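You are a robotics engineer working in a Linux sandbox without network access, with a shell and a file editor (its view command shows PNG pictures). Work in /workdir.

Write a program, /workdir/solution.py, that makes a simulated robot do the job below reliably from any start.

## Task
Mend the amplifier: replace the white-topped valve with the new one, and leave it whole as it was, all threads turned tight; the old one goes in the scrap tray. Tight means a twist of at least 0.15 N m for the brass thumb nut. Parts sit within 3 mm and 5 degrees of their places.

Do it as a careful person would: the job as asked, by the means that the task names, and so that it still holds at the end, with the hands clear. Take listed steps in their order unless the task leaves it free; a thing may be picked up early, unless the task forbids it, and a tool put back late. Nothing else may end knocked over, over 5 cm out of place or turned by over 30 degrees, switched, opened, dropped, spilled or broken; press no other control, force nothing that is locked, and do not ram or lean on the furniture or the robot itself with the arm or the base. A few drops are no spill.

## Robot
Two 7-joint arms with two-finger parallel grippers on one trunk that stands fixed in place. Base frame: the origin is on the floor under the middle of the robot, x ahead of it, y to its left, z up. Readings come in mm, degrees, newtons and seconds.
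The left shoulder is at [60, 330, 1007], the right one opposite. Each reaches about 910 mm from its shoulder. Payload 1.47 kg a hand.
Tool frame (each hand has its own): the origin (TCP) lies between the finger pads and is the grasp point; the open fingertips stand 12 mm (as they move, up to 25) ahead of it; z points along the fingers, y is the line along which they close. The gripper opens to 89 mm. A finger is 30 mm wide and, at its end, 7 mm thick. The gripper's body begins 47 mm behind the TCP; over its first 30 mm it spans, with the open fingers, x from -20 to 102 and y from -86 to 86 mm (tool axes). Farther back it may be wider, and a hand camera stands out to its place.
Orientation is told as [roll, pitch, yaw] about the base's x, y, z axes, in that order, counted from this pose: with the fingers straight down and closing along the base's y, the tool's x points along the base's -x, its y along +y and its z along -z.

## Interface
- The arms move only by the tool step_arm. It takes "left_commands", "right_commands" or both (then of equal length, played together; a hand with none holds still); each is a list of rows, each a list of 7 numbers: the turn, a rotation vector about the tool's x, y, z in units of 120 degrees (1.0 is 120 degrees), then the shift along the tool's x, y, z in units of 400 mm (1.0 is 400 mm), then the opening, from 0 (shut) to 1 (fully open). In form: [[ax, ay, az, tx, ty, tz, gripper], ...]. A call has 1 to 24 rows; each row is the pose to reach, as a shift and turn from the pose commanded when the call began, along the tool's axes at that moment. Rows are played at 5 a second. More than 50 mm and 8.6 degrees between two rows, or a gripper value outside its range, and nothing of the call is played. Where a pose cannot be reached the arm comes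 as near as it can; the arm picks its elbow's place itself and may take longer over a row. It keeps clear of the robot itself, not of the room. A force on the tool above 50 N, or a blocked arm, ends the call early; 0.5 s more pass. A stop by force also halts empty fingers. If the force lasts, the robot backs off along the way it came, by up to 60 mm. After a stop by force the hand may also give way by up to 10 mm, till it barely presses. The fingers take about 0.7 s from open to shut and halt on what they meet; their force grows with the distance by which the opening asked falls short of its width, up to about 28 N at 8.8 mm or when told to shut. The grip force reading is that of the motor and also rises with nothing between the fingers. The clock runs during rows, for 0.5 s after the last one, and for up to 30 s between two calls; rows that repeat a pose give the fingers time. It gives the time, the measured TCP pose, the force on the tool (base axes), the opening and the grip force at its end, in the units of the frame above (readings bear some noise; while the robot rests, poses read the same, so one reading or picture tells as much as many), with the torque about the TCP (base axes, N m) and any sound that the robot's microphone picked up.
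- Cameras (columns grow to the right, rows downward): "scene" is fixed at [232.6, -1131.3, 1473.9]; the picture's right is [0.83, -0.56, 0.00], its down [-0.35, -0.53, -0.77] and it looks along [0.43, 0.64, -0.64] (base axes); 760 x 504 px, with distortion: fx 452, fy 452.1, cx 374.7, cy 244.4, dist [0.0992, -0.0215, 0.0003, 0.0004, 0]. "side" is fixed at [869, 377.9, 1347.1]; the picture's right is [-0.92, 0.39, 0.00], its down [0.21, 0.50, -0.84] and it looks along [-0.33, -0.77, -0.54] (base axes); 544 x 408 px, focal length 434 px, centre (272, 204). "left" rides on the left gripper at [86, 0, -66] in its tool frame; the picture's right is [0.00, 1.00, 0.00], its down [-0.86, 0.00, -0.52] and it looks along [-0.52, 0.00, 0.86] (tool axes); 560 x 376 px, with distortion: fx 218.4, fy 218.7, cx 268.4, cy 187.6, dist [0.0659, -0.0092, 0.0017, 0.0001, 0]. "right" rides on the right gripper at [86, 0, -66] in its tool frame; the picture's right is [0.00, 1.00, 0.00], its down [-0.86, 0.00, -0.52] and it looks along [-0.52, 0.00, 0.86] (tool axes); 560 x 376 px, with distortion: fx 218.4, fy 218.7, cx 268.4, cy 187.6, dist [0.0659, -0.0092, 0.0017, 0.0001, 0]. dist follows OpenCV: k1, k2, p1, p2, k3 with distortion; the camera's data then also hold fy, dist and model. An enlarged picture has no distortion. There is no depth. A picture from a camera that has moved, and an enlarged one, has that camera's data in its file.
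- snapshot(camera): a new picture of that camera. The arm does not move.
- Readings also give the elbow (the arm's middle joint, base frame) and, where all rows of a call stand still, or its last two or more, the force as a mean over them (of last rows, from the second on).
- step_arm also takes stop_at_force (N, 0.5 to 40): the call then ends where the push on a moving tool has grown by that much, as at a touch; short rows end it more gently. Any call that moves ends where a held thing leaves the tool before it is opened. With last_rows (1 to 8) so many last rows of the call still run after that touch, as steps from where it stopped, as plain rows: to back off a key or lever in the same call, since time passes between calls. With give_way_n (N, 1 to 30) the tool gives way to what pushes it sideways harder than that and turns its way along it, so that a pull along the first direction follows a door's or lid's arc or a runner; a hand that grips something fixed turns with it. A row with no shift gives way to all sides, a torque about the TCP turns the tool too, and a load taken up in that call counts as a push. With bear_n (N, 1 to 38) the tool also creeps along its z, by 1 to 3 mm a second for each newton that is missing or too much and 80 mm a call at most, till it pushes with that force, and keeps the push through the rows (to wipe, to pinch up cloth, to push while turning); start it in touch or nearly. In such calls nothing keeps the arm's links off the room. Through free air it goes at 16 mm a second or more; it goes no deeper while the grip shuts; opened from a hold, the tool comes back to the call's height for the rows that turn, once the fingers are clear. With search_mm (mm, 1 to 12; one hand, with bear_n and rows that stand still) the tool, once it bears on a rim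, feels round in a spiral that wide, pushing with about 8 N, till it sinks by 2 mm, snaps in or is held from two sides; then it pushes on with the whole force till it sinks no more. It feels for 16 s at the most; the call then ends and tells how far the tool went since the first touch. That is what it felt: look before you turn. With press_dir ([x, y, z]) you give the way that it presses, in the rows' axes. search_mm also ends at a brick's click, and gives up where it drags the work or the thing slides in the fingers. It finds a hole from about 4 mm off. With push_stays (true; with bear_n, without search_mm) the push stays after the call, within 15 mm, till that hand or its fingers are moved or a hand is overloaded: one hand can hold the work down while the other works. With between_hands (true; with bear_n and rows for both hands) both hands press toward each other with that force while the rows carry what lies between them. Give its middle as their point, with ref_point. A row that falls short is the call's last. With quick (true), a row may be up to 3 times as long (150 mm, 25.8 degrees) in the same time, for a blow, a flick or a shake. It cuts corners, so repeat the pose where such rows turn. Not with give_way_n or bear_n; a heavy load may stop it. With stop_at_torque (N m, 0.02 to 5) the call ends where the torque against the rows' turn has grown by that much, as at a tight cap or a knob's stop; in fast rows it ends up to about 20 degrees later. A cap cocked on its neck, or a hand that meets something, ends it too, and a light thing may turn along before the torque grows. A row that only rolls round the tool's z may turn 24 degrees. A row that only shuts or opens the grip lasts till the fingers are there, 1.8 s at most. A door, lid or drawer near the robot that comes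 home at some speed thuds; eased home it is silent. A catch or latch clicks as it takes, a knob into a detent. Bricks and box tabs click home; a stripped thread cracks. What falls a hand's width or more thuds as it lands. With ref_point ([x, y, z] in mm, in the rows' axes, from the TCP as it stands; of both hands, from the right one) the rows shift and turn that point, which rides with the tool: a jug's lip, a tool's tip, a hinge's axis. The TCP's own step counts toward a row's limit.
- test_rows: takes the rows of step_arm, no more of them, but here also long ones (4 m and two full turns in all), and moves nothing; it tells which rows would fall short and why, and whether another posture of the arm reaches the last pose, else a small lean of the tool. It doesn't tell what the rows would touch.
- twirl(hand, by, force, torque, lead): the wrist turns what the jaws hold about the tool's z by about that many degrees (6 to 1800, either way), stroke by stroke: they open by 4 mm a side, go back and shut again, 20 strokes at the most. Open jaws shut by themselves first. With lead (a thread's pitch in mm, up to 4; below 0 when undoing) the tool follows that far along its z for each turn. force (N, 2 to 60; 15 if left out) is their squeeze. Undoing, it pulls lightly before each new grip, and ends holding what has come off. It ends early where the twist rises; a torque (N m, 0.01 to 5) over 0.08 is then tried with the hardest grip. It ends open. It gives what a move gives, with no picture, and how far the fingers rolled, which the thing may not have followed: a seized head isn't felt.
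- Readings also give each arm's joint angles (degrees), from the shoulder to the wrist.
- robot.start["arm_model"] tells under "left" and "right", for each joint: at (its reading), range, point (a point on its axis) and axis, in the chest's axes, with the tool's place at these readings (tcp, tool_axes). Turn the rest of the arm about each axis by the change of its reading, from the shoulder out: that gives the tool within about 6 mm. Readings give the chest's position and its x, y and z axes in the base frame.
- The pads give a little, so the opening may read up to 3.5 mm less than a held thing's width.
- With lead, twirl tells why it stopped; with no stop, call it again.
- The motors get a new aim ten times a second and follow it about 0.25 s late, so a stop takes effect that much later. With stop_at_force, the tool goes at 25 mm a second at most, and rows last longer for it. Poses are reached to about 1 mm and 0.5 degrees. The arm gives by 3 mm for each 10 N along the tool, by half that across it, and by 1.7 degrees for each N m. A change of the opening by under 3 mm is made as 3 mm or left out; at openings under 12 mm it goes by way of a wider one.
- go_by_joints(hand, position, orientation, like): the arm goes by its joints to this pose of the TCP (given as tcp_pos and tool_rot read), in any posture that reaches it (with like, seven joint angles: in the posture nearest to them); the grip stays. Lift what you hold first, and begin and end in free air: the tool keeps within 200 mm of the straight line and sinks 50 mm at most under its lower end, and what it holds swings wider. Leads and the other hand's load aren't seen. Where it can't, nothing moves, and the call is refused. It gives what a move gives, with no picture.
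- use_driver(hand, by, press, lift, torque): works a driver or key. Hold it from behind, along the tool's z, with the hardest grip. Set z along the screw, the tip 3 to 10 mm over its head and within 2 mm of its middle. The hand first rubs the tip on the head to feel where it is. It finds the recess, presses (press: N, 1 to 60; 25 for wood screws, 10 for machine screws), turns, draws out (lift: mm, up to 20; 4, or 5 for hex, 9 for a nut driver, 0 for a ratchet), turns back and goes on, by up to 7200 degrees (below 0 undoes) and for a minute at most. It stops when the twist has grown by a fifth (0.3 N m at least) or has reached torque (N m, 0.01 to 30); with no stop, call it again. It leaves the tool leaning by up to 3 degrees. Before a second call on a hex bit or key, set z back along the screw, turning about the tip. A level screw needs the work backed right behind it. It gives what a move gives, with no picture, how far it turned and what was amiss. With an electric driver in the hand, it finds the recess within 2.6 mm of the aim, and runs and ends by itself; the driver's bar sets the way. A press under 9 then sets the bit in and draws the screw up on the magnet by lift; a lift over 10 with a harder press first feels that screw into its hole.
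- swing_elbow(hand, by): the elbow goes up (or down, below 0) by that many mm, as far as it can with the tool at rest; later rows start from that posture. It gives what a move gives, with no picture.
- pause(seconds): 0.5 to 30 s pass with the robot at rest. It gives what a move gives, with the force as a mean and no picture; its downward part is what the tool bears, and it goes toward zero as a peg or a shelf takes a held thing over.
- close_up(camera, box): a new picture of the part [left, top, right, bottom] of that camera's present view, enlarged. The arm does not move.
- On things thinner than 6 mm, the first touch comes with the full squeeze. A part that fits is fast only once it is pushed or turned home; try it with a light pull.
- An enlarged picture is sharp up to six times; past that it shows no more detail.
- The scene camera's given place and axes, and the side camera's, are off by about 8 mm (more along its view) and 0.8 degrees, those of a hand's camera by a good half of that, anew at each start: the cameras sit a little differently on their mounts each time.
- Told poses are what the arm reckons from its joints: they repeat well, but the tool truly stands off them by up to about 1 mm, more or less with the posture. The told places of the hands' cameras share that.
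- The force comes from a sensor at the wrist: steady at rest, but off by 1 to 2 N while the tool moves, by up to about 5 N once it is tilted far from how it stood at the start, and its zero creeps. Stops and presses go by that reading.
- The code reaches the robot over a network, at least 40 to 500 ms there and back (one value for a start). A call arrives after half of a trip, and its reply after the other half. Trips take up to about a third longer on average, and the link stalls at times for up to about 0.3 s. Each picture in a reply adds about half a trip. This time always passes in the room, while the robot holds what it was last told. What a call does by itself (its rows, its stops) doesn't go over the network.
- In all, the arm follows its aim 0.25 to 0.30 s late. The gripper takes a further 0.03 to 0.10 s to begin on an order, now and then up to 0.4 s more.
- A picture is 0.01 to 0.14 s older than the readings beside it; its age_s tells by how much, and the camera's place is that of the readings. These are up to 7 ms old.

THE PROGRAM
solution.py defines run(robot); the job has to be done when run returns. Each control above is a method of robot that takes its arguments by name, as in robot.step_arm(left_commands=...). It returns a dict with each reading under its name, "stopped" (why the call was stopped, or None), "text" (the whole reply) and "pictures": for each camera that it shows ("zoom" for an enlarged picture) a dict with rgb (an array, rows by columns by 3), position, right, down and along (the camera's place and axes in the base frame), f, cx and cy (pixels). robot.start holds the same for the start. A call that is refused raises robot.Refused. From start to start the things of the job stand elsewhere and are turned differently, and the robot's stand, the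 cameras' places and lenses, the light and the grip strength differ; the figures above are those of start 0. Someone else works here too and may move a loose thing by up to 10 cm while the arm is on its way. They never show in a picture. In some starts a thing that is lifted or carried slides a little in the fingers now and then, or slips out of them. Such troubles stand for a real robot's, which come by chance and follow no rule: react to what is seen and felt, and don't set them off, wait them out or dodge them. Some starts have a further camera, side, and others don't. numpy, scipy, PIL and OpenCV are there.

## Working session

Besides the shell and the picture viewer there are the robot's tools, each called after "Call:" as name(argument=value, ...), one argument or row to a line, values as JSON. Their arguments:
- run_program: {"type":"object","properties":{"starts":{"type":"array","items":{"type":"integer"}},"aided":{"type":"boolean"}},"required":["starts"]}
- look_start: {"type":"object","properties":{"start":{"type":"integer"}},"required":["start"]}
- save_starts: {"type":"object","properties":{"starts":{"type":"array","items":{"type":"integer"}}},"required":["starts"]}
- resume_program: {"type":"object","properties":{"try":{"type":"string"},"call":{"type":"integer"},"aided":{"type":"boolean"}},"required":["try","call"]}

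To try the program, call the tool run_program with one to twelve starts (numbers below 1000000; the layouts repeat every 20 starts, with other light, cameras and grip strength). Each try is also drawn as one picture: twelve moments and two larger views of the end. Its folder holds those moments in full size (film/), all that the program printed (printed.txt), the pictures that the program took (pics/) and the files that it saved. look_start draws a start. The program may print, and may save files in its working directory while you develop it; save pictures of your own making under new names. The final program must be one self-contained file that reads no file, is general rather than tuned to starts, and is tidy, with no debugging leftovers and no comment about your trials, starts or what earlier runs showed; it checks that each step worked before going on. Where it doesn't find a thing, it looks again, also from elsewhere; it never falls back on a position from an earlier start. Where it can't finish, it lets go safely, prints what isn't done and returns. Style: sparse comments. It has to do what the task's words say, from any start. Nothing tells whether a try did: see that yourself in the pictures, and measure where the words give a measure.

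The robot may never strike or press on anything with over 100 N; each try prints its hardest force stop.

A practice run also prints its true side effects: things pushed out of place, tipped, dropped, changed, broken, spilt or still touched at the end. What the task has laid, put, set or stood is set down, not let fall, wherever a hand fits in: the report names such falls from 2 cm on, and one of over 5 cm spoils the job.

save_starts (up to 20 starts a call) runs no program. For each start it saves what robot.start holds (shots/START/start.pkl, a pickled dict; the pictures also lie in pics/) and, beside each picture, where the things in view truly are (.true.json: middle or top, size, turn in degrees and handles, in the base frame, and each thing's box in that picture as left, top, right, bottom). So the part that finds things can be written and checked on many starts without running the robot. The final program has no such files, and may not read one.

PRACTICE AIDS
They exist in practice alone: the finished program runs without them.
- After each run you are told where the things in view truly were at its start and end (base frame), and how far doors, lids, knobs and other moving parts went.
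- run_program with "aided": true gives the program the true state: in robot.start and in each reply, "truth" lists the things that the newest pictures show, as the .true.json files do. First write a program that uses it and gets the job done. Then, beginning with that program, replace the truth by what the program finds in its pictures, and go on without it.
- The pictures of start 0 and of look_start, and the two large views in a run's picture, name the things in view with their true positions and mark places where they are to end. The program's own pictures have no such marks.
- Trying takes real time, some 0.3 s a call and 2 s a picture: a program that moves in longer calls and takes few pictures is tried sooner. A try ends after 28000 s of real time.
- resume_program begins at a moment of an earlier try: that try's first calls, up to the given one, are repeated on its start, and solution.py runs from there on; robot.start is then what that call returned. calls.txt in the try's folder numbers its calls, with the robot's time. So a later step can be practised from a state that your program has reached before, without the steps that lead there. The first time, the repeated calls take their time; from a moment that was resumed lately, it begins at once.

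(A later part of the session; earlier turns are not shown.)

```bash
cd /workdir; cat src/40_things.py
```

```text
# ---------------------------------------------------------------- the things
# Patches are (kind, places, weight, slack), placed from a thing's middle and from the bench.

def grip(lean, height, depth, roll=0, aside=0):
    """A tool pose that closes across a thing's z axis at a height, the tips reaching depth past that place."""
    return (up(height) @ about(Y, -np.asarray(lean)) @ about(Z, np.add(roll, 180)) @ DOWN
            @ flat(aside, 0, np.add(depth, -24.6)))


class Thing:
    """Its pose is kept relative to a parent: another thing, a hand, or None for the room."""
    resting, balls, patches = np.eye(4), NOTHING, ()
    least_support, viewing, obliquity, slide, leeway = .6, 170, 0, 5, 3.5

    def __init__(self, name):
        self.name, self.parent, self.offset = name, None, None
        self.sure = self.propped = False
        self.home = self.perch = None

    @property
    def pose(self):
        return self.offset if self.parent is None else self.parent.pose @ self.offset

    @property
    def in_hand(self):
        return isinstance(self.parent, Hand)

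    @property
    def stored(self):
        rest = up(BENCH) @ self.resting
        return self.parent is None and abs(pos(self.pose - rest)[2]) < 2 and abs(slant(self.pose) - slant(rest)) < 4

    def fills(self, opening):
        return -3.5 < opening - self.width < self.leeway

    def put(self, pose, parent=None):
        self.parent, self.offset = parent, pose if parent is None else inv(parent.pose) @ pose

    def mount(self, parent, home):
        self.parent, self.offset, self.home, self.sure = parent, home, home.copy(), True

    def lose(self, spot):
        self.put(spot @ self.resting)
        self.sure = self.propped = False

    def box(self, x, y, half_x, half_y, radius, top):
        x, y, top = apply(self.pose, [[x, y, top]])[0]
        return x, y, yaw_of(self.pose), half_x, half_y, radius, top

    def prisms(self):
        return [(x, y, 0, 0, 0, r, z + r) for x, y, z, r in placed(self.pose, self.balls)]

    def extent(self, margin):
        points = apply(self.pose, self.outline(500 * Z)[:, :3])
        return (points[:, None] + ring(margin, 0, circle(45))).reshape(-1, 3)

    def spread(self, pose, reach):
        return reach, reach, 0, 0, 0, min(reach, 12)

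    def fit(self, view, reach):
        return locate(view, self.outline, self.pose, self.spread(self.pose, reach))

    def likeliest(self, spots, view):
        return next(spots)

    def seated(self, perch):
        """Poses and spreads in which it may sit in a perch."""
        return [(perch, self.spread(perch, 4))]

    def toppled(self, perch):
        """Poses and spreads in which it may have fallen about a perch."""
        return []

    def shuns(self, other):
        """Whether it cannot lie where the other stands."""
        return not (isinstance(self, Holder) or isinstance(other, Holder)) or isinstance(other, (Amplifier, Tray))

    def places(self):
        """Its pose, and those that are the same by symmetry."""
        return self.pose[None]

    def layings(self, spots, costs):
        """Poses in which it is let go to rest on these spots, and their costs."""
        return spots @ self.resting, costs

    def settled(self, laying):
        return laying


class Amplifier(Thing):
    """Its x points to the front panel, its y along the row of valves."""
    turns = circle(4)
    least_support, viewing = .42, 290
    balls = np.array([[-49, y, 80, 38] for y in (-115, -75, 80, 112)], float)
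    patches = [("brass", lattice([40], [-82, 82], [160]), 1.5, 8),
               ("blue", lattice([-50], [-18, 24], [82]), 1, 8),
               ("dark", lattice([40], [-60, -36, -12, 12], [145]), .5, 0),
               ("dark", lattice([-48], [-115, -80, 80, 110], [95]), .7, 0),
               ("red", lattice([85], [-120, -60, 0, 50], [30]), .7, 5),
               ("red", lattice([-48, 40], [-110, 0, 110], [30]), -.5, 0),
               ("wood", lattice([-48, 40], [-110, 0, 110], [30]), -1, 0)]

    def outline(self, eye):
        return np.vstack([arc(-49.8, y, 102.4, 12.2, 1) for y in (-18, 24)]
                         + [arc(40, y, 96.5, r, light) for y in (-127.8, 127.8) for r, light in ((4.55, -1), (10.2, 1))]
                         + [frame(-70.45, -28.5, -133.9, -50.3, 115.1, 0, 14),
                            frame(-65.1, -28.4, 60.1, 131.7, 105.5, 0, 14)])

    def spread(self, pose, reach):
        return reach, reach, 0, 0, 0, reach / 2

    def fit(self, view, reach):
        """One picture tells less than the four that placed it, so only a clear move counts."""
        pose, support = super().fit(view, reach)
        return self.pose if gap(pose, self.pose) < 3 and swing(pose, self.pose) < 1.5 else pose, support

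    def prisms(self):
        return [self.box(*box) for box in (
            (0, 0, 86, 151, 0, 51), (95, 88, 10, 34, 0, 43), (-50, -93, 36, 44, 0, 116), (-47, 95, 33, 38, 0, 107),
            (-50, 3, 0, 21, 15, 105), *[(40, side * y, 0, 0, radius, top) for side in (-1, 1)
                                        for y, radius, top in ((128, 12.5, 98), (82, 5.5, 148), (82, 3, 161))])]


class Socket(Thing):
    """Its origin is the middle of the valve that it takes."""
    least_support = .4

    def outline(self, eye):
        return np.vstack([rim(eye, -36, 17, 0, 1), arc(0, 0, -36, 4.45, -1, np.arange(45, 320, 20))]
                         + [arc(*ring(8.73, -36, angle), 1.28, -1, circle(60)) for angle in circle(45) + 22.5])

    def spread(self, pose, reach):
        return 4, 4, 0, 0, 0, 0

    def prisms(self):
        return [self.box(0, 0, 0, 0, 17, -36)]


class Leaflet(Thing):
    turns = circle(4)
    patches = [("paper", np.vstack([lattice([90 - .7 * z], ys, [z]) for z in (10, 120, 250)]), weight, slack)
               for ys, weight, slack in (([-200, -100, 0, 100, 200], 1, 5), ([-235, 235], -.7, 0))]
    patches += [("paper", lattice([120], [-180, -90, 0, 90, 180], [0]), -.5, 0)]

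    def prisms(self):
        return [self.box(-5 - .35 * z, 0, 105 - .35 * z, 220, 15, z + 45) for z in range(0, 265, 45)]


class Tray(Thing):
    turns, viewing, least_support = np.arange(0, 180, 6.), 220, .5
    patches = [("red", lattice([-45, 0, 45], [-58, -20, 20, 58], [20]), 1, 0),
               ("red", lattice([-68, 68], [-50, 0, 50], [20]), -.3, 0),
               ("red", lattice([-35, 35], [-83, 83], [20]), -.2, 0)]

    def outline(self, eye):
        rows = np.vstack([frame(-55, 55, -70, 70, 30, 0, 8), frame(-52, 52, -67, 67, 30, 0, 8)])
        return rows[(abs(rows[:, 0]) < 45) | (abs(rows[:, 1]) < 60)]

    def walls(self):
        return ([self.box(x, 0, 0, 68, 3, 31) for x in (-53.5, 53.5)]
                + [self.box(0, y, 53, 0, 3, 31) for y in (-68.5, 68.5)])

    def prisms(self):
        return self.walls() + [self.box(0, 0, 55, 70, 0, 4)]

    def pinched(self, T, opening):
        """Whether a wall would stand between the jaws in these tool poses."""
        jaws = lattice(span(14, 7), span(opening / 2, 4), [tip_reach(opening) - 3, 0])
        return clearance(placed(T, np.c_[jaws, np.full(len(jaws), 3)]), self.walls()) < 0

    def beds(self):
        """Where a valve can lie in it, and what each place costs."""
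        x, y, yaw = grid([-14, 0, 14], [-8, 0, 8], circle(15))
        beds = flat(x, y, 4, yaw)
        slack = ([36, 51] - abs(apply(beds, [[-35, 0, 0], [35, 0, 0]])[..., :2])).min((1, 2))
        return beds[slack > 7], 6 * np.exp(-slack[slack > 7] / 8)


class Holder(Thing):
    turns = np.arange(0, 90, 10.)
    patches = [("wood", np.vstack([ring(25, 12, circle(90)), ring(38, 12, circle(90) + 45)]), 1, 0),
               ("wood", ring(62, 12, circle(30)), -1.5, 0),
               ("bench", ring(62, 12, circle(30)), .5, 0)]

    def outline(self, eye):
        return np.vstack([arc(0, 0, 24, 11.4, -1), arc(0, 0, 24, 24.07), frame(-35, 35, -35, 35, 7.4)])

    def spread(self, pose, reach):
        return (2 * reach, 2 * reach, 0, 0, 0, 45) if reach > 10 else super().spread(pose, reach)

    def prisms(self):
        return [self.box(0, 0, 35, 35, 0, 8), self.box(0, 0, 0, 0, 24.5, 24)]


class Nut(Thing):
    """Its origin is the middle of its underside."""
    width, leeway, gape, tight = 23.4, 1.9, 34, False
    viewing, obliquity, height = 160, 30, 0
    turns, headings = np.zeros(1), circle(45)
    balls = np.array([[0, 0, 6.5, 12.5]])
    crest, girth = np.array([[0, 0, 8.2]]), 8
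    rims = np.vstack([ring(radius, z, circle(20)) for radius, z in ((11.7, 13), (11.7, 3.4), (7, 0))])
    patches = [("bench", ring(5, 8, circle(90)), -1, 0),
               ("dark", ring(5, 8, circle(90)), -.4, 0),
               ("brass", ring(5, 8, circle(90)), 1.5, 0),
               ("brass", ring(24, 8, circle(45)), -1.5, 0),
               ("bench", ring(30, 6, circle(45)), .8, 0)]

    @staticmethod
    def on_side(pose):
        return 45 < slant(pose) < 135

    @staticmethod
    def leans(pose):
        return 4 < slant(pose) % 90 < 86

    @property
    def aloft(self):
        return self.parent is None and pos(self.pose)[2] > BENCH + 40

    def outline(self, eye):
        rise = unit(eye)[2]
        rows = [rim(eye, 13, 11.5), rim(eye, 3.4, 11.5)]
        if rise > .15:
            rows += [arc(0, 0, 13, 3.3, -1), rim(eye, 13, 11.5, 180)]
        if rise < .15:
            rows += [rim(eye, 0, 7)]
        if rise < -.15:
            rows += [arc(0, 0, 0, 3.3, 1), rim(eye, 0, 7, 180)]
        if rise < -.6:
            rows += [rim(eye, 3.4, 11.5, 180)]
        if abs(rise) < .6:
            rows += [flanks(eye, 11.5, 3.4, 13, 0, 1)]
        return np.vstack(rows)

    def spread(self, pose, reach):
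        if self.leans(pose):
            return min(reach, 5), min(reach, 5), min(reach, 5), 20, 20, 0
        return (0, reach, reach, 20, 0, 0) if self.on_side(pose) else (reach, reach, 0, 0, 0, 0)

    def tumbled(self, view, pose, tilts, headings):
        """Fits of other ways of lying on the same ground, in which its head shows in the same place."""
        tilt, heading = grid(tilts, headings)
        turned, head = about(Z, heading) @ about(Y, tilt) @ up(-8.2), apply(pose, [[0, 0, 8.2]])[0]
        heights = apply(pose, self.rims)[:, 2].min() - apply(turned, self.rims)[..., 2].min(1)
        ray = head - pos(view.pose)
        poses = shift(head + np.outer((heights - head[2]) / ray[2], ray)) @ turned
        return [locate(view, self.outline, pose, self.spread(pose, 9)) for pose in poses]

    def brass(self, view, pose):
        """How much brass shows within a pose's outline and in a band round it, in parts of a nut's face."""
        hull = cv2.convexHull(view.pixels(apply(pose, self.rims)).astype(np.int32))
        pixel = gap(view.pose, pose) / view.focal[0]
        away = pixel * cv2.distanceTransform(cv2.fillConvexPoly(np.ones_like(view.clear), hull, 0), cv2.DIST_L2, 3)
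        return [view.colours["brass"][part].sum() * (pixel / 22) ** 2 for part in (away == 0, abs(away - 3.3) < 1.8)]

    def fit(self, view, reach):
        """Loose, it may lie in any way. It is a lone spot of brass, though a level face may glare."""
        def merit(fit):
            collar = slant(fit[0]) > 176 and fit[1] > .7  # upside down, it also shows the edges of an upright nut
            return fit[1] + self.brass(view, fit[0])[0] - .15 * self.leans(fit[0]) + .22 * collar

        fits = [super().fit(view, reach)]
        if self.parent is None:
            fits += self.tumbled(view, fits[0][0], [tilt for tilt in (0, 180) if abs(tilt - slant(self.pose)) > 4], [0])
        for tilts, step in (([90], 36), ([30, 60, 120, 150], 72)):
            if reach > 10 and max(fits, key=merit)[1] < .78:
                fits += self.tumbled(view, fits[0][0], tilts, circle(step))
        pose, support = max(fits, key=merit)
        inside, outside = self.brass(view, pose)
        if 4 < slant(pose) < 176:
            return pose, support * (inside > .2 and (self.sure or outside < .04))
        return pose, support * (inside > .2 or support > .7)

    def shuns(self, other):
        return isinstance(other, (Nut, Leaflet))

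    def places(self):
        return self.pose @ about(Z, [0] if self.in_hand else circle(6 if self.aloft else 15))

    def grips_from_above(self, aside=0):
        lean, aside = grid([0, 4, 8, 12, 20], aside)
        a = np.radians(lean)
        return grip(lean, 8, (6.1 - (15 + abs(aside)) * np.sin(a)) / np.cos(a), 0, aside), lean / 4 + abs(aside) / 2

    def grips(self, pose):
        """Upright it is best taken from above; a corner of the pads reaches under things and turns it over."""
        lying = int(round(slant(pose) / 90))
        leans, height, inset = (([30, 45, 60], 8, 4.3), ([45, 55, 65, 78, 90, 110, 130], 8.2, 7),
                                ([120, 127, 135, 155, 180], 5.5, 4.3))[lying]
        lean, roll, side = grid(leans, [0, 180], [-1, 1])
        corners = grip(lean, height, inset, roll, side * (15 - inset)), 4 + lean / 15
        asides = span(12, 3) if self.aloft else [0, 9, -9]
        poses, costs = self.grips_from_above(asides)
        if lying == 1 or lying and not self.aloft:
            return corners
        return np.r_[up(13) @ DOWN @ poses if lying else poses, corners[0]], np.r_[costs + 8 * lying, corners[1]]

    def layings(self, spots, costs):
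        tilt, height, extra = np.array([[0, 0, 0], [20, 11, 10], [35, 9, 10.5], [35, 13, 11], [52, 12, 13],
                                        [52, 19, 15], [90, 13, 20], [90, 22, 21], [180, 13, 26]]).T
        return (spots[:, None] @ up(height) @ about(Y, tilt)).reshape(-1, 4, 4), np.add.outer(costs, extra).ravel()

    def settled(self, laying):
        return flat(*pos(laying)[:2], BENCH)


class Bar(Thing):
    """Its origin is the middle of its top, its y runs along it."""
    width, gape = 39, 58
    resting, viewing = up(12), 190
    turns, headings = np.arange(0, 180, 5.), circle(15)
    balls = np.array([[x, y, -6, 11] for x in (-11, 11) for y in np.linspace(-89, 89, 9)])
    crest, girth = lattice([0], [0, 60, -60], [0]), 0
    patches = [("bench", lattice([-11, 11], [-88, -60, -12, 12, 60, 88], [12]), -1, 0),
               ("dark", lattice([-11, 11], [-88, -60, -12, 12, 60, 88], [12]), .5, 0),
               ("bench", np.vstack([lattice([-38, 38], [-70, 0, 70], [6]), lattice([0], [-115, 115], [6])]), 1, 0)]

    def outline(self, eye):
        return np.vstack([frame(-19.5, 19.5, -98, 98, 0)] + [arc(0, y, 0, 9) for y in (-36, 36)]
                         + [arc(0, y, 0, 3.5, 0, circle(30)) for y in (-82, 82)])

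    def spread(self, pose, reach):
        return (reach, reach, 4, 3, 6, 5) if self.propped else super().spread(pose, reach)

    def seated(self, perch):
        return [(perch, (3, 3, 0, 0, 0, 2))]

    def toppled(self, perch):
        return [(perch @ flat(x, 0, 8, yaw), (15, 25, 10, 10, 30, 8)) for x, yaw in zip(*grid([-15, 15], span(30, 15)))]

    def lose(self, spot):
        super().lose(spot if abs(wrap(yaw_of(spot) - yaw_of(self.pose))) < 90 else spot @ about(Z, 180))

    def prisms(self):
        return super().prisms() if self.propped else [self.box(0, 0, 19.5, 98, 0, 0)]

    def grips(self, pose):
        along, spin, lean, roll = grid([0, 20, -20, 42, -42, 66, -66], [90, -90], [0, 10, 20], [0, 180])
        return flat(0, along, 0, spin) @ grip(lean, 0, 10.5 - .22 * lean, roll), lean / 4 + abs(along) / 4


class Valve(Thing):
    """Its z runs from the pins to the dome; once it is keyed, its x points through the red stripe."""
    width, gape, slide = 29.5, 43, 10
    keyed, snapped, tolerance = False, False, 3.8
    resting = up(15.3) @ about(Y, 91.3)
    turns, headings = circle(15), circle(30)
    balls = np.array([[0, 0, z, r] for z, r in ((-39, 11), (-26, 18), (-8, 15), (6, 15), (20, 15), (34.6, 15))])
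    crest, girth = lattice([0], [0], [0, -26, 26]), 15

    def __init__(self, name, white=False):
        def along(xs, z=16):
            return lattice(xs, [-6, 6], [z])

        super().__init__(name)
        margins = np.vstack([lattice([-30, 0, 30], [-38, 38], [16]), lattice([-70, 70], [0], [16])])
        self.patches = [("red", along([-26], 20), .4, 0), ("red", along([0, 20, 39]), -1, 0)]
        if white:
            self.patches += [("bench", along([-26, 39]), -1, 0), ("bench", margins, .6, 0),
                             ("dark", along([-26]), .7, 3), ("paper", along([36], 22), .7, 3)]
        else:
            self.patches += [("bench", along([-26, -13, 0, 13, 26, 39]), -1, 0), ("bench", margins, 1, 0),
                             ("dark", along([-26, 39]), 1, 3)]

    def likeliest(self, spots, view):
        """Glass has little colour of its own, so its outline decides among the first few spots."""
        def merit(spot):
            trial.lose(spot[0])
            return trial.fit(view, 11)[1] + .3 * spot[1]

        trial = copy.copy(self)
        return max(itertools.islice(spots, 8), key=merit)

    def lose(self, spot):
        super().lose(spot)
        self.keyed = self.snapped = False

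    def outline(self, eye):
        rows = np.vstack([flanks(eye, 15.95, -35, -16, 0, 1.5), flanks(eye, 14.46, -12, 33, 0, 3),
                          rim(eye, -35.75, 15.95), rim(eye, -15.8, 15.95)])
        rows = rows[~hidden(rows[:, :3], eye, self.balls[2:] - [0, 0, 0, .8])]
        return np.vstack([rows, rim(eye, 24.3, 14.46), dome(eye, 34.6, 14.5)])

    def extent(self, margin):
        ends = apply(self.pose, [[0, 0, -34], [0, 0, 34]])
        return (ends[:, None] + (12 + margin) * np.r_[np.eye(3), -np.eye(3)]).reshape(-1, 3)

    def spread(self, pose, reach):
        if self.propped:
            return 5, reach, reach, 1.5 * reach, 5, 0
        return (reach, reach, 0, 1, 1, 0) if slant(pose) < 45 else (0, reach, reach, 1.5 * reach, 0, 0)

    def fit(self, view, reach):
        """Far from its place it may also lie the other way round."""
        turns = about(Z, [0, 180] if reach > 10 else [0])
        poses = shift(pos(self.pose)) @ turns @ shift(-pos(self.pose)) @ self.pose
        return best(locate(view, self.outline, pose, self.spread(pose, reach)) for pose in poses)

    def seated(self, perch):
        return [(perch, (4, 4, 12, 5, 5, 0))] if slant(perch) < 45 else [(perch, (0, 35, 25, 35, 0, 0))]

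    def toppled(self, perch):
        heading, tilt = grid(circle(40), [25, 50, 75])
        poses = perch @ flat(0, 0, -38, heading) @ about(Y, tilt) @ up(42)
        return [(pose, (12, 16, 16, 18, 13, 0)) for pose in poses] if slant(perch) < 45 else []

    def places(self):
        free = not self.keyed and (self.propped or self.in_hand or slant(self.pose) < 45)
        return self.pose @ about(Z, circle(15) if free else [0])

    def grips(self, pose):
        if self.keyed:
            spin, lean = grid(circle(6), [0, 8, 16, 24, 32, 42])
            return about(Z, spin) @ grip(lean, 24, 16 - lean / 6), lean / 6 + (abs(spin) > 56)
        if slant(pose) < 45:
            lean, height = grid([0, 10, 20, 30, -10, -20, -30], [24, 32])
            return grip(lean, height, 16 - abs(lean) / 6), abs(lean) / 15 + (height - 24) / 2
        lean, height, roll, way = grid([35, 45, 55, 65, 78, 90, 110, 130], [-27, 4, 16, 26], [0, 180], range(4))
        below, spin = np.array([(12, 0), (7, 0), (7, 15), (7, -15)])[way].T
        a = np.radians(lean)
        return (about(Z, spin) @ grip(lean, height, (below - 15 * abs(np.cos(a))) / np.sin(a), roll),
                abs(height - 4) / 20 + 20 / lean + (12 - below) + abs(spin) / 3)

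    def layings(self, spots, costs):
        tilts = np.array([91.3, 78, 70, 62])
        poses = spots[:, None] @ shift([-35.75, 0, 0]) @ about(Y, tilts) @ shift([-15.95, 0, 35.75])
        return poses.reshape(-1, 4, 4), np.add.outer(costs, (91.3 - tilts) / 12).ravel()

    def settled(self, laying):
        return laying @ shift([15.95, 0, -35.75]) @ about(Y, -slant(laying)) @ shift([35.75, 0, 0]) @ self.resting

    def stripe(self, view):
        """The angle from its x at which the red stripe shows, or None."""
        angles = azimuth(apply(inv(self.pose), [pos(view.pose)])[0]) + np.arange(-76, 76, .5)
        points = apply(self.pose, ring(15.95, np.arange(-32, -18.)[:, None], angles))
        rgb = np.log(sample(view.smooth(1), view.pixels(points)) + 8)
        red = np.median((rgb[..., 0] - rgb[..., 1]) * view.sees(points), 0)
        band = np.flatnonzero(red > (red.max() + np.median(red)) / 2)
        if red.max() - np.median(red) > .4 and 20 < len(band) <= np.ptp(band) + 1 < 46 and 0 < band[0] < len(red) - 46:
            return wrap(angles[band].mean())
        return None
```

```bash
cd /workdir; cat src/50_hand.py; cat dev/sb.sh
```

```text
# ---------------------------------------------------------------- moving a hand

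HOVER = 45


class Hand:
    def __init__(self, robot, name, obstacles):
        self.robot, self.name, self.obstacles = robot, name, obstacles
        self.chain = Chain(robot.start["arm_model"][name], np.array(robot.start["chest position"]))
        self.camera, self.calibrated, self.offsets = CAMERA, False, []
        self.held = None
        self.read(robot.start)
        self.aim, self.jaws = self.pose, JAWS

    @property
    def load(self):
        return placed(self.held.offset, self.held.balls) if self.held else NOTHING

    @property
    def holds(self):
        return abs(self.opening - self.held.width) < 5

    def check_hold(self):
        if self.held and not self.holds:
            raise Setback(f"the {self.held.name} slipped out of the fingers")

    def above(self, goal):
        return pos(self.pose @ self.held.offset)[2] - pos(goal)[2]

    def read(self, reply):
        def reading(key):
            return np.array(reply[f"{self.name}_{key}"], float)

        self.pose = shift(reading("tcp_pos"))
        self.pose[:3, :3] = Rotation.from_euler("xyz", reading("tool_rot"), degrees=True).as_matrix() @ DOWN[:3, :3]
        self.force, self.torque = reading("contact_force"), reading("wrist_torque")
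        self.opening, self.joints = float(reading("opening")), reading("joint angles")
        self.stopped, self.text = reply.get("stopped") or "", reply.get("text") or ""

    def play(self, poses, jaws=None, **options):
        """Runs through absolute poses; tells whether the rows ran to their end."""
        jaws = np.broadcast_to(self.jaws if jaws is None else jaws, len(poses))
        for first in range(0, len(poses), 24):
            rows, last = [], np.zeros(3)
            for T, width in zip(poses[first:first + 24], jaws[first:]):
                step = inv(self.aim) @ T
                v = rotvec(step)
                last = min(v, v - 360 * unit(v), key=lambda w: np.linalg.norm(w - last))
                rows.append([float(x) for x in (*last / 120, *pos(step) / 400, width / JAWS)])
            self.read(self.robot.step_arm(**{f"{self.name}_commands": rows}, **options))
            self.jaws = width
            self.aim = self.pose if self.stopped or "bear_n" in options else T
            if self.stopped:
                return False
        return True

    def line(self, goal, step=45, jaws=None, **options):
        count = int(max(gap(self.aim, goal) / step, swing(self.aim, goal) / 8)) + 1
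        return self.play(between(self.aim, goal, np.minimum(np.arange(1, count + 2) / count, 1)), jaws, **options)

    def glide(self, goal, step=45, **options):
        """A straight move that begins in free air, and so can make up for a drifted aim."""
        self.true_aim()
        return self.line(goal, step, **options)

    def true_aim(self):
        drift = inv(self.aim) @ self.pose
        move, spin = pos(drift), rotvec(drift)
        self.aim = self.aim @ shift(move * (abs(move) > .7)) @ turn(spin * (abs(spin) > .35))

    def set_jaws(self, width):
        self.play([self.aim] * 2, width)

    def press(self, force, rows, move=(0, 0, 0), **options):
        """Bears straight down, at rest or along a level move; gives how far the hand sank."""
        before, poses = pos(self.pose)[2], shift(np.outer(np.linspace(0, 1, rows), move)) @ self.aim
        self.play(poses, bear_n=force, press_dir=(-self.aim[2, :3]).tolist(), **options)
        return before - pos(self.pose)[2]

    def snapshot(self):
        reply = self.robot.snapshot(camera=self.name)
        return View(reply["pictures"][self.name], self)

    def lens(self):
        """What the camera would take in from here."""
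        lens = View(self.robot.start["pictures"][self.name])
        lens.told, lens.blockers = self.pose @ self.camera, placed(self.pose, self.load)
        lens.hide_fingers(self.pose, self.opening)
        return lens

    def close_up(self, points):
        """An enlarged picture of these points."""
        lens = self.lens()
        uv = np.clip(lens.pixels(points), 0, lens.size)
        half = max(np.ptp(uv[:, 0]) / 2, np.ptp(uv[:, 1]) * .75, 47) * np.array([1, 2 / 3])
        half = np.minimum(half, lens.size / 2)
        middle = np.clip((uv.min(0) + uv.max(0)) / 2, half, lens.size - half)
        reply = self.robot.close_up(camera=self.name, box=[int(round(x)) for x in (*middle - half, *middle + half)])
        return View(reply["pictures"]["zoom"], self)

    def room(self, T, q, opening, prisms, load=NOTHING):
        """Clearance of hand, arm and load from things, and from the bench."""
        balls = np.concatenate([placed(T, np.vstack([hand_balls(opening), load])), self.chain.place(q)[1]], -2)
        return clearance(balls, prisms), headroom(balls)

    def rate(self, T, opening, prisms, margin=.5, load=NOTHING):
        """What stacked poses cost; infinite where they are out of reach or come too near to something."""
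        q, cost = self.chain.solve(T)
        fine = np.isfinite(cost)
        if fine.any():
            room, height = self.room(T[fine], q[fine], opening, prisms, load)
            cost[fine] += np.where(np.minimum(room, height) > margin, 4 * np.exp(-room / 8), np.inf)
        return cost

    def access(self, T, opening, prisms):
        """The same for poses that must also be reached from behind and from above."""
        cost = self.rate(T, opening, prisms)
        for hover in (back(T, HOVER), up(HOVER) @ T):
            fine = np.isfinite(cost)
            if fine.any():
                cost[fine] += self.rate(hover[fine], opening, prisms, 1.5) / 4
        return cost

    def vantages(self, point, distance, tilt, bearing, prisms):
        """Poses that show a point from about this distance, tilt and bearing, the best first."""
        bearings, tilts, rolls, extra = grid(bearing + circle(20), np.arange(0, 71, 10), circle(20), [0, 25, 70, 120])
        rays = shift(point) @ about(Z, bearings) @ about(Y, tilts) @ about(Z, rolls)
        T = rays @ up(distance + extra) @ DOWN @ inv(CAMERA @ about(X, 18 if self.held else 0))
        sight = placed(rays, np.array([[0, 0, z, 4] for z in range(15, 150, 15)]))
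        screens = [prism for prism in prisms if beside(*point[:2], prism) > 8]
        cost = (slant(T @ DOWN) / 30 + slant(inv(about(Z, bearing) @ about(Y, tilt)) @ rays) / 12 + extra / 20
                + 4 * (clearance(sight, screens) < 0))
        for batch in np.array_split(np.argsort(cost), 3):
            total = cost[batch] + self.rate(T[batch], self.opening, prisms, 26, self.load)
            yield from T[batch][np.argsort(total)[:min(np.isfinite(total).sum(), 6)]]

    def face(self, point, distance, tilt=0, bearing=0):
        poses = self.vantages(point, distance, tilt, bearing, self.obstacles(self))
        return any(self.travel(T, insist=False) for T in poses)

    def overlook(self, hover, points):
        """Goes to a pose beside the hover from which neither fingers nor load hide the points."""
        offsets = lattice([-70, -35, 0, 35, 70], [-70, -35, 0, 35, 70], [0, 15, 45])
        T = shift(offsets) @ hover
        seen = self.lens().sees(apply(self.pose @ inv(T), points)).mean(-1)
        cost = self.rate(T, self.opening, self.obstacles(self), 12, self.load) / 4 - 8 * np.minimum(seen, .85)
        cost += np.linalg.norm(offsets, axis=1) / 50
        self.travel(T[cost.argmin()] if cost.min() < np.inf else hover)

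    def park(self):
        self.travel(self.hub(-28, 290))

    def line_is_free(self, A, B, prisms, margin):
        """Whether a straight move keeps the margin; near its ends it may be as tight as they are."""
        T = between(A, B, np.linspace(0, 1, int(max(gap(A, B) / 16, swing(A, B) / 8, 9))))
        q, cost = self.chain.solve(T)
        if not np.isfinite(cost[1:]).all() or abs(np.diff(q[1:], axis=0)).max() > 25:
            return False
        room = np.minimum(*self.room(T, q, self.opening, prisms, self.load))
        tight = [room[end] - .5 + .1 * np.linalg.norm(pos(T - T[end])[:, :2], axis=1) for end in (0, -1)]
        return (room >= np.minimum(np.minimum(*tight), margin)).all()

    def stages(self, T, prisms):
        """Poses in free air that a straight move joins to T, with their joint angles and costs."""
        found = []
        for height in (0, 35, 70, 110, 160, 220):
            offsets = np.vstack([[0, 0, height], ring(70, height, np.arange(0, 360, 45)),
                                 unit((self.chain.shoulder - pos(T)) * [1, 1, 0]) * 150 + height * Z])
            S = shift(offsets) @ T
            q, cost = self.chain.solve(S)
            room = np.minimum(*self.room(S, q, self.opening, prisms, self.load))
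            cost = np.where(room > 28, cost * 5 + np.hypot(*offsets[:, :2].T) + height, np.inf)
            free = (i for i in np.argsort(cost) if cost[i] < np.inf and self.line_is_free(T, S[i], prisms, 6))
            found += [(S[i], q[i], cost[i]) for i in itertools.islice(free, 3)]
        return found

    def hub(self, inward, radius):
        shoulder = self.chain.shoulder
        return shift(shoulder) @ about(Z, -np.sign(shoulder[1]) * inward) @ flat(radius, 0, 150, 180) @ DOWN

    def hubs(self):
        """Roomy poses in front of the robot, as stages."""
        T = self.hub(*grid([-15, 10, 35, 60], [290, 420]))
        return [hub for hub in zip(T, *self.chain.solve(T)) if hub[2] < np.inf]

    def travel(self, goal, insist=True):
        """Goes to a pose in free air, clear of all that is known; tells whether there was a way."""
        if gap(self.pose, goal) < 1.5 and swing(self.pose, goal) < 1:
            return True
        prisms = self.obstacles(self)
        if not (self.arch(goal, prisms) or self.detour(goal, prisms)):
            if insist:
                raise Setback(f"there is no free way for the {self.name} hand")
            return False
        if not self.stopped and (gap(self.pose, goal) > 1.5 or swing(self.pose, goal) > 1):
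            self.glide(goal)
        self.check_hold()
        if self.stopped or gap(self.pose, goal) > 4:
            raise Setback(f"the {self.name} hand did not get where it was sent")
        return True

    def arch(self, goal, prisms):
        """Goes straight, or else up, across and down, if the goal is near enough for that."""
        start = self.pose
        farthest, widest = (480, 170) if self.held else (260, 60)
        if gap(start, goal) > farthest or swing(start, goal) > widest or abs(self.joints[2]) > 20:
            return False
        tops = max(pos(start)[2], pos(goal)[2]) + np.array([0, 20, 45, 80])
        for way in [[]] + [[up(top - pos(T)[2]) @ T for T in (start, goal)] for top in tops]:
            legs = [(A, B) for A, B in zip([start] + way, way + [goal]) if gap(A, B) + swing(A, B) > 1]
            if all(self.line_is_free(A, B, prisms, 12) for A, B in legs):
                for _, B in legs:
                    if not self.glide(B):
                        break
                return True
        return False

    def link(self, starts, ends, prisms):
        """The cheapest pair of stages between which the joints can move freely."""
        for start, end in sorted(itertools.product(starts, ends), key=lambda pair: pair[0][2] + pair[1][2]):
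            path = np.linspace(start[1], end[1], 25)
            room, height = self.room(self.chain.place(path)[0], path, self.opening, prisms, self.load)
            if room.min() > 25 and height.min() > max(min(height[0], height[-1], 80) - 10, 25):
                return start, end
        return None

    def detour(self, goal, prisms):
        """Goes by the joints from a free pose near here to one near the goal, checked from the true posture."""
        ends = self.stages(goal, prisms)
        for _ in range(6):
            q, cost = self.chain.solve(self.pose[None])
            drift = self.joints - q[0] if cost[0] < np.inf else 0
            starts = [(T, self.joints if gap(T, self.pose) < 1 else q + drift, cost)
                      for T, q, cost in self.stages(self.pose, prisms)] or [(self.pose, self.joints, 0)]
            direct = self.link(starts, ends, prisms)
            pair = direct or self.link(starts, [hub for hub in self.hubs() if self.link([hub], ends, prisms)], prisms)
            if not pair:
                return False
            if gap(pair[0][0], self.pose) > 1:
                self.glide(pair[0][0])
            else:
                self.by_joints(*pair[1][:2])
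                if direct:
                    return True
            if self.stopped:
                return True
        return False

    def by_joints(self, goal, q, splits=3):
        """The robot picks a way of its own for a move that sags or bulges much, so such moves go in parts."""
        path = pos(self.chain.place(np.linspace(self.joints, q, 21))[0])
        bulge = np.linalg.norm(path - np.linspace(path[0], path[-1], 21), axis=1).max()
        if not splits or bulge < 85 and path[[0, -1], 2].min() - path[:, 2].min() < 20:
            angles = Rotation.from_matrix((goal @ DOWN)[:3, :3]).as_euler("xyz", degrees=True)
            try:
                self.read(self.robot.go_by_joints(hand=self.name, position=pos(goal).tolist(),
                                                  orientation=angles.tolist(), like=q.tolist()))
                self.aim = self.pose if self.stopped else goal
                return
            except self.robot.Refused:
                if not splits:
                    raise
        halfway = (self.joints + q) / 2
        self.by_joints(self.chain.place(halfway)[0], halfway, splits - 1)
        if not self.stopped:
            self.by_joints(goal, q, splits - 1)

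#!/bin/bash
# sb.sh run [before]: lines before each setback
for d in /workdir/runs/$1; do echo "=== $d"; grep -v "regrip\|twist<unscrew" $d/trace.txt | grep -B${2:-3} "SETBACK\|Traceback" | sed -E 's/ T \[[^]]*\]//' | cut -c1-${3:-210}; done
```

```bash
cd /workdir; ls runs | tail -30; for n in 150 141 148; do dev/sb.sh "044_start$n" 6 200 | head -60; done
```

```text
042_start78
042_start79
042_start80
042_start81
042_start82
042_start83
043_start128
043_start129
043_start130
043_start131
043_start132
043_start133
043_start134
043_start135
043_start136
043_start137
043_start138
043_start139
044_start140
044_start141
044_start142
044_start143
044_start144
044_start145
044_start146
044_start147
044_start148
044_start149
044_start150
044_start151
=== /workdir/runs/044_start150
205 439 step_ r glide<travel<overlook<aim_at<insert [702.8 -430.3 933.8] [-0.2 8.2 -110.4] F [-0.7 -0.3 -0.9] o 28.5  
# fit socket reach 7 sup 1.00 moved [ 0.1 -0.7  0. ]  0.1s
207 440 step_ r glide<arch<travel<carry [702.3 -431.3 918.4] [-0.2 8.2 -110.5] F [-0.4 -0.5 -0.8] o 28.5  
208 443 step_ r drop<due<glide<arch<travel [702.4 -431.4 918.6] [-0.2 8.2 -110.5] F [-0.4 -0.4 0.1] o 53.7  
209 444 step_ r drop<due<glide<arch<travel [702.8 -431.3 922.7] [0.3 8.2 -110.4] F [-0.5 -0.8 3.4] o 0.0  
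# DROP new valve [41.0, 38.0, 144.0] -> ([40.0, -36.0, 100.0], 0) ([41.0, 39.0, 109.0], 2)
# SETBACK the new valve slipped out of the fingers
--
224 469 go_by r travel<<genexpr><face [635.8 -425.7 910.7] [5.5 50.8 -174.9] F [1.1 1.0 -2.6] o 33.9  
226 472 step_ r glide<travel<<genexpr><face [565.7 -425.4 910.5] [5.5 50.8 -174.9] F [1.3 0.6 -2.5] o 33.9  
227 474 go_by r travel<<genexpr><face<glances<perched [634.8 -416.0 936.5] [5.1 1.7 -137.2] F [-0.4 0.0 -0.6] o 33.9  
228 476 step_ r glide<travel<<genexpr><face<glances [704.5 -415.6 937.0] [5.1 1.7 -137.3] F [-0.5 0.2 -0.5] o 33.9  
# perched socket 1 False  2.7s
# perched socket 0 False  0.0s
# SETBACK the socket was not found
--
# fit amplifier reach 7 sup 0.78 moved [0. 0. 0.] err [-0.   0.3  0. ] yaw -74.5/-75.0 tilt 0.0/0 0.5s
234 486 step_ r glide<arch<travel<<genexpr><face [695.0 -447.4 935.1] [9.7 13.5 -54.9] F [-0.5 -0.9 -0.1] o 45.9  
236 490 go_by r travel<<genexpr><face<glances<perched [704.9 -415.9 972.5] [4.9 1.6 -137.4] F [0.1 0.0 -0.7] o 45.9  
237 492 step_ r glide<travel<<genexpr><face<glances [704.3 -416.1 935.8] [4.8 1.5 -137.3] F [-0.4 0.2 -0.5] o 45.9  
# perched socket 1 False  2.0s
# perched socket 0 False  0.0s
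# SETBACK the socket was not found
--
# fit amplifier reach 7 sup 0.81 moved [0. 0. 0.] err [-0.   0.3  0. ] yaw -74.5/-75.0 tilt 0.0/0 0.5s
243 502 step_ r glide<arch<travel<<genexpr><face [695.8 -446.5 935.8] [10.0 13.5 -54.7] F [-0.7 -0.9 0.0] o 57.9  
245 505 go_by r travel<<genexpr><face<glances<perched [700.1 -417.0 972.1] [4.8 1.6 -117.4] F [-0.3 0.4 -0.5] o 57.9  
246 507 step_ r glide<travel<<genexpr><face<glances [699.8 -415.8 936.3] [5.0 1.6 -117.3] F [-0.6 -0.1 -0.4] o 57.9  
# perched socket 1 False  1.5s
# perched socket 0 False  0.0s
# SETBACK the socket was not found
--
250 513 step_ r glide<arch<travel<<genexpr><face [714.7 -418.8 929.6] [0.0 30.9 -114.4] F [-0.3 -1.0 -0.4] o 69.9  
# fit amplifier reach 7 sup 0.79 moved [0. 0. 0.] err [-0.   0.3  0. ] yaw -74.5/-75.0 tilt 0.0/0 0.6s
252 517 step_ r glide<arch<travel<<genexpr><face [695.1 -447.5 935.6] [10.1 13.4 -54.8] F [-1.0 -0.8 0.0] o 69.9  
254 521 go_by r travel<<genexpr><face<glances<perched [699.9 -417.0 937.0] [4.9 1.6 -117.6] F [-0.1 -0.5 -0.1] o 69.9  
# perched socket 1 False  1.8s
# perched socket 0 False  0.0s
# SETBACK the socket was not found
--
261 534 step_ r glide<travel<<genexpr><face [698.1 -360.4 998.3] [0.2 31.1 145.5] F [0.7 0.7 -1.8] o 81.9  
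262 539 go_by r travel<<genexpr><face<glances<perched [695.1 -447.0 935.3] [10.1 13.6 -54.8] F [-0.4 -0.8 0.3] o 81.9  
264 543 go_by r travel<<genexpr><face<glances<perched [704.2 -415.5 971.9] [4.9 1.5 -137.5] F [-0.4 -0.2 -0.7] o 81.9  
265 544 step_ r glide<travel<<genexpr><face<glances [704.5 -416.2 936.3] [4.9 1.5 -137.4] F [-0.3 0.2 -0.3] o 81.9  
# perched socket 1 False  2.6s
# perched socket 0 False  0.0s
# SETBACK the socket was not found
=== /workdir/runs/044_start141
35 82 step_ r glide<take<pick<fetch<into_holder [188.7 -720.5 774.2] [-22.0 45.4 112.3] F [-0.1 0.1 0.2] o 42.3 {'_force': 6} 
36 84 step_ r set_jaws<take<pick<fetch<into_holder<gather [188.6 -720.5 774.1] [-22.0 45.4 112.3] F [-0.2 0.1 0.1] o 31.6  
37 86 step_ r lift<lift<pick<fetch<into_holder [188.8 -720.6 818.4] [-22.0 45.4 112.3] F [0.2 0.2 -0.5] o 31.6 {'_force': 22} 
38 88 step_ r drop<due<lift<lift<pick [188.7 -720.8 819.5] [-22.0 45.4 112.3] F [0.1 0.0 -0.1] o 53.2  
39 90 step_ r drop<due<lift<lift<pick [188.7 -720.8 819.5] [-22.0 45.4 112.3] F [-0.1 -0.1 0.1] o 0.0  
# DROP new valve [-45.0, 314.0, 58.0] -> ([40.0, -36.0, 100.0], 0) ([-61.0, 312.0, 15.0], 91)
# SETBACK the new valve slipped out of the fingers
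--
44 99 go_by r travel<<genexpr><face [168.3 -816.3 877.0] [-16.9 23.8 45.6] F [-0.3 0.0 -0.2] o 33.9  
45 101 go_by r travel<<genexpr><face [183.3 -673.9 973.8] [-10.6 13.4 -25.2] F [-0.1 0.0 -0.2] o 33.9  
46 102 step_ r glide<travel<<genexpr><face<lookouts [182.8 -673.2 939.0] [-9.7 13.3 -25.1] F [0.1 0.2 0.0] o 33.9  
48 108 go_by r travel<<genexpr><face<glances<recognise [229.1 -689.6 824.3] [-0.1 31.1 39.8] F [0.0 -0.3 -0.2] o 33.9  
# fit new valve reach 3 sup 0.92 moved [-0.   0.   0.2] err [-0.2  0.4 -0.2] yaw 49.9/-141.0 tilt 90.7/91 0.2s
# route new valve 3.2 ('right', 'lean 45', array([-20.,  -5.,  25.]), 'goal', array([ 249., -646.,  800.]), 'tilt 0') 0.8s
# SETBACK there is no free way for the right hand
50 112 step_ r set_jaws<recover [228.9 -689.6 824.3] [-0.2 31.1 39.7] F [-0.2 -0.1 -0.2] o 45.9  
51 114 step_ r glide<recover [240.9 -679.0 850.0] [-0.2 31.1 39.8] F [-0.2 -0.2 -0.3] o 45.9 {'_force': 25} 
# route new valve 3.2 ('right', 'lean 45', array([-20.,  -5.,  25.]), 'goal', array([ 249., -646.,  800.]), 'tilt 0') 0.8s
# SETBACK there is no free way for the right hand
52 116 step_ r set_jaws<recover [240.7 -679.1 849.9] [-0.2 31.1 39.7] F [-0.2 -0.1 -0.3] o 58.0  
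53 118 step_ r glide<recover [252.1 -669.6 875.5] [-0.2 31.1 39.7] F [-0.1 0.0 -0.4] o 58.0 {'_force': 25} 
# route new valve 3.2 ('right', 'lean 45', array([-20.,  -5.,  25.]), 'goal', array([ 249., -646.,  800.]), 'tilt 0') 0.7s
# SETBACK there is no free way for the right hand
54 120 step_ r set_jaws<recover [251.9 -669.7 875.4] [-0.2 31.1 39.7] F [0.0 0.0 -0.1] o 70.0  
55 122 step_ r glide<recover [263.5 -659.8 901.4] [-0.2 31.1 39.7] F [0.0 0.0 -0.1] o 70.0 {'_force': 25} 
# route new valve 3.2 ('right', 'lean 45', array([-20.,  -5.,  25.]), 'goal', array([ 249., -646.,  800.]), 'tilt 0') 0.7s
# SETBACK there is no free way for the right hand
56 125 step_ r set_jaws<recover [263.4 -659.9 901.2] [-0.2 31.1 39.7] F [-0.1 0.0 -0.3] o 82.0  
57 127 step_ r glide<recover [276.1 -649.6 926.7] [-0.2 31.1 39.7] F [-0.1 0.0 -0.3] o 82.0 {'_force': 25} 
# route new valve 3.2 ('right', 'lean 45', array([-20.,  -5.,  25.]), 'goal', array([ 249., -646.,  800.]), 'tilt 0') 0.8s
# SETBACK there is no free way for the right hand
=== /workdir/runs/044_start148
97 261 step_ r lift<lift<unscrew [607.4 -203.3 945.0] [0.1 0.2 -19.8] F [-0.2 0.1 -0.4] o 23.7 {'_force': 22} 
# route first nut 4.6 ('right', 'lean 0', array([ 0., -0., 26.]), 'goal', array([600., 100., 740.]), 'tilt 0') 0.1s
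98 264 step_ r glide<travel<carry [558.8 -154.3 945.9] [0.1 0.6 -19.8] F [-0.5 -0.4 0.0] o 23.7  
99 266 step_ r drop<due<glide<travel [558.7 -154.1 945.5] [0.0 0.6 -19.8] F [-0.4 -0.3 0.2] o 44.5  heard: thud
100 268 step_ r drop<due<glide<travel [558.7 -154.1 945.6] [0.0 0.6 -19.8] F [-0.2 -0.2 0.3] o 0.0  
# DROP first nut [102.0, 51.0, 179.0] -> ([40.0, -82.0, 157.0], 0) ([103.0, 51.0, 6.0], 0)
# SETBACK the first nut slipped out of the fingers
--
175 457 step_ r lift<lift<pick<store<take_off_bar [634.3 -126.5 949.2] [0.0 0.1 -109.7] F [-0.3 -0.6 -1.1] o 38.7 {'_force': 22} 
176 460 step_ r glide<arch<travel<carry [699.1 -500.3 949.0] [-0.2 0.2 -134.8] F [-0.1 -0.5 -1.1] o 38.7  
177 462 step_ r glide<arch<travel<carry [699.5 -500.4 810.9] [-0.2 0.2 -134.8] F [0.0 -0.4 -0.8] o 38.7  
178 464 step_ r drop<due<glide<arch<travel [699.5 -500.3 810.9] [-0.2 0.2 -134.8] F [-0.1 -0.4 -0.1] o 68.4  
179 467 step_ r drop<due<glide<arch<travel [699.5 -500.3 811.0] [-0.2 0.2 -134.8] F [0.0 -0.3 -0.1] o 0.0  
# DROP bar [-148.0, 329.0, 57.0] -> ([-147.0, 329.0, 6.0], 0)
# SETBACK the bar slipped out of the fingers
--
# ===== tighten the nuts
# wrench right lean 0 64.0 360.0 0.5s
# route first nut inf None 0.0s
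# route first nut inf None 0.1s
# route first nut inf None 0.2s
# route first nut inf None 0.1s
# SETBACK no hand can bring the first nut where it belongs
--
320 801 step_ r glide<recover [662.1 -49.5 991.4] [0.0 -0.1 -127.4] F [0.5 -0.5 -0.1] o 46.4 {'_force': 25} 
# wrench right lean 0 64.0 360.0 0.6s
# route first nut inf None 0.0s
# route first nut inf None 0.1s
# route first nut inf None 0.2s
# route first nut inf None 0.2s
# SETBACK no hand can bring the first nut where it belongs
321 813 step_ r set_jaws<recover [662.1 -49.5 991.4] [0.0 -0.1 -127.4] F [0.5 -0.6 -0.3] o 58.4  
# wrench right lean 0 64.0 360.0 0.5s
# route first nut inf None 0.0s
# route first nut inf None 0.2s
# route first nut inf None 0.2s
# route first nut inf None 0.2s
# SETBACK no hand can bring the first nut where it belongs
322 825 step_ r set_jaws<recover [662.1 -49.5 991.4] [0.0 -0.1 -127.4] F [0.5 -0.4 -0.1] o 70.5  
# wrench right lean 0 64.0 360.0 0.7s
# route first nut inf None 0.0s
# route first nut inf None 0.2s
# route first nut inf None 0.2s
# route first nut inf None 0.2s
# SETBACK no hand can bring the first nut where it belongs
323 836 step_ r set_jaws<recover [662.1 -49.5 991.4] [0.0 -0.1 -127.4] F [0.5 -0.5 -0.1] o 82.4  
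# wrench right lean 0 64.0 360.0 0.6s
# route first nut inf None 0.0s
# route first nut inf None 0.1s
# route first nut inf None 0.2s
# route first nut inf None 0.1s
# SETBACK no hand can bring the first nut where it belongs
324 846 step_ r set_jaws<recover [662.1 -49.5 991.4] [0.0 -0.1 -127.4] F [0.4 -0.6 -0.2] o 88.8  
# wrench right lean 0 64.0 360.0 0.4s
# route first nut inf None 0.0s
# route first nut inf None 0.2s
# route first nut inf None 0.1s
# route first nut inf None 0.1s
# SETBACK no hand can bring the first nut where it belongs
```

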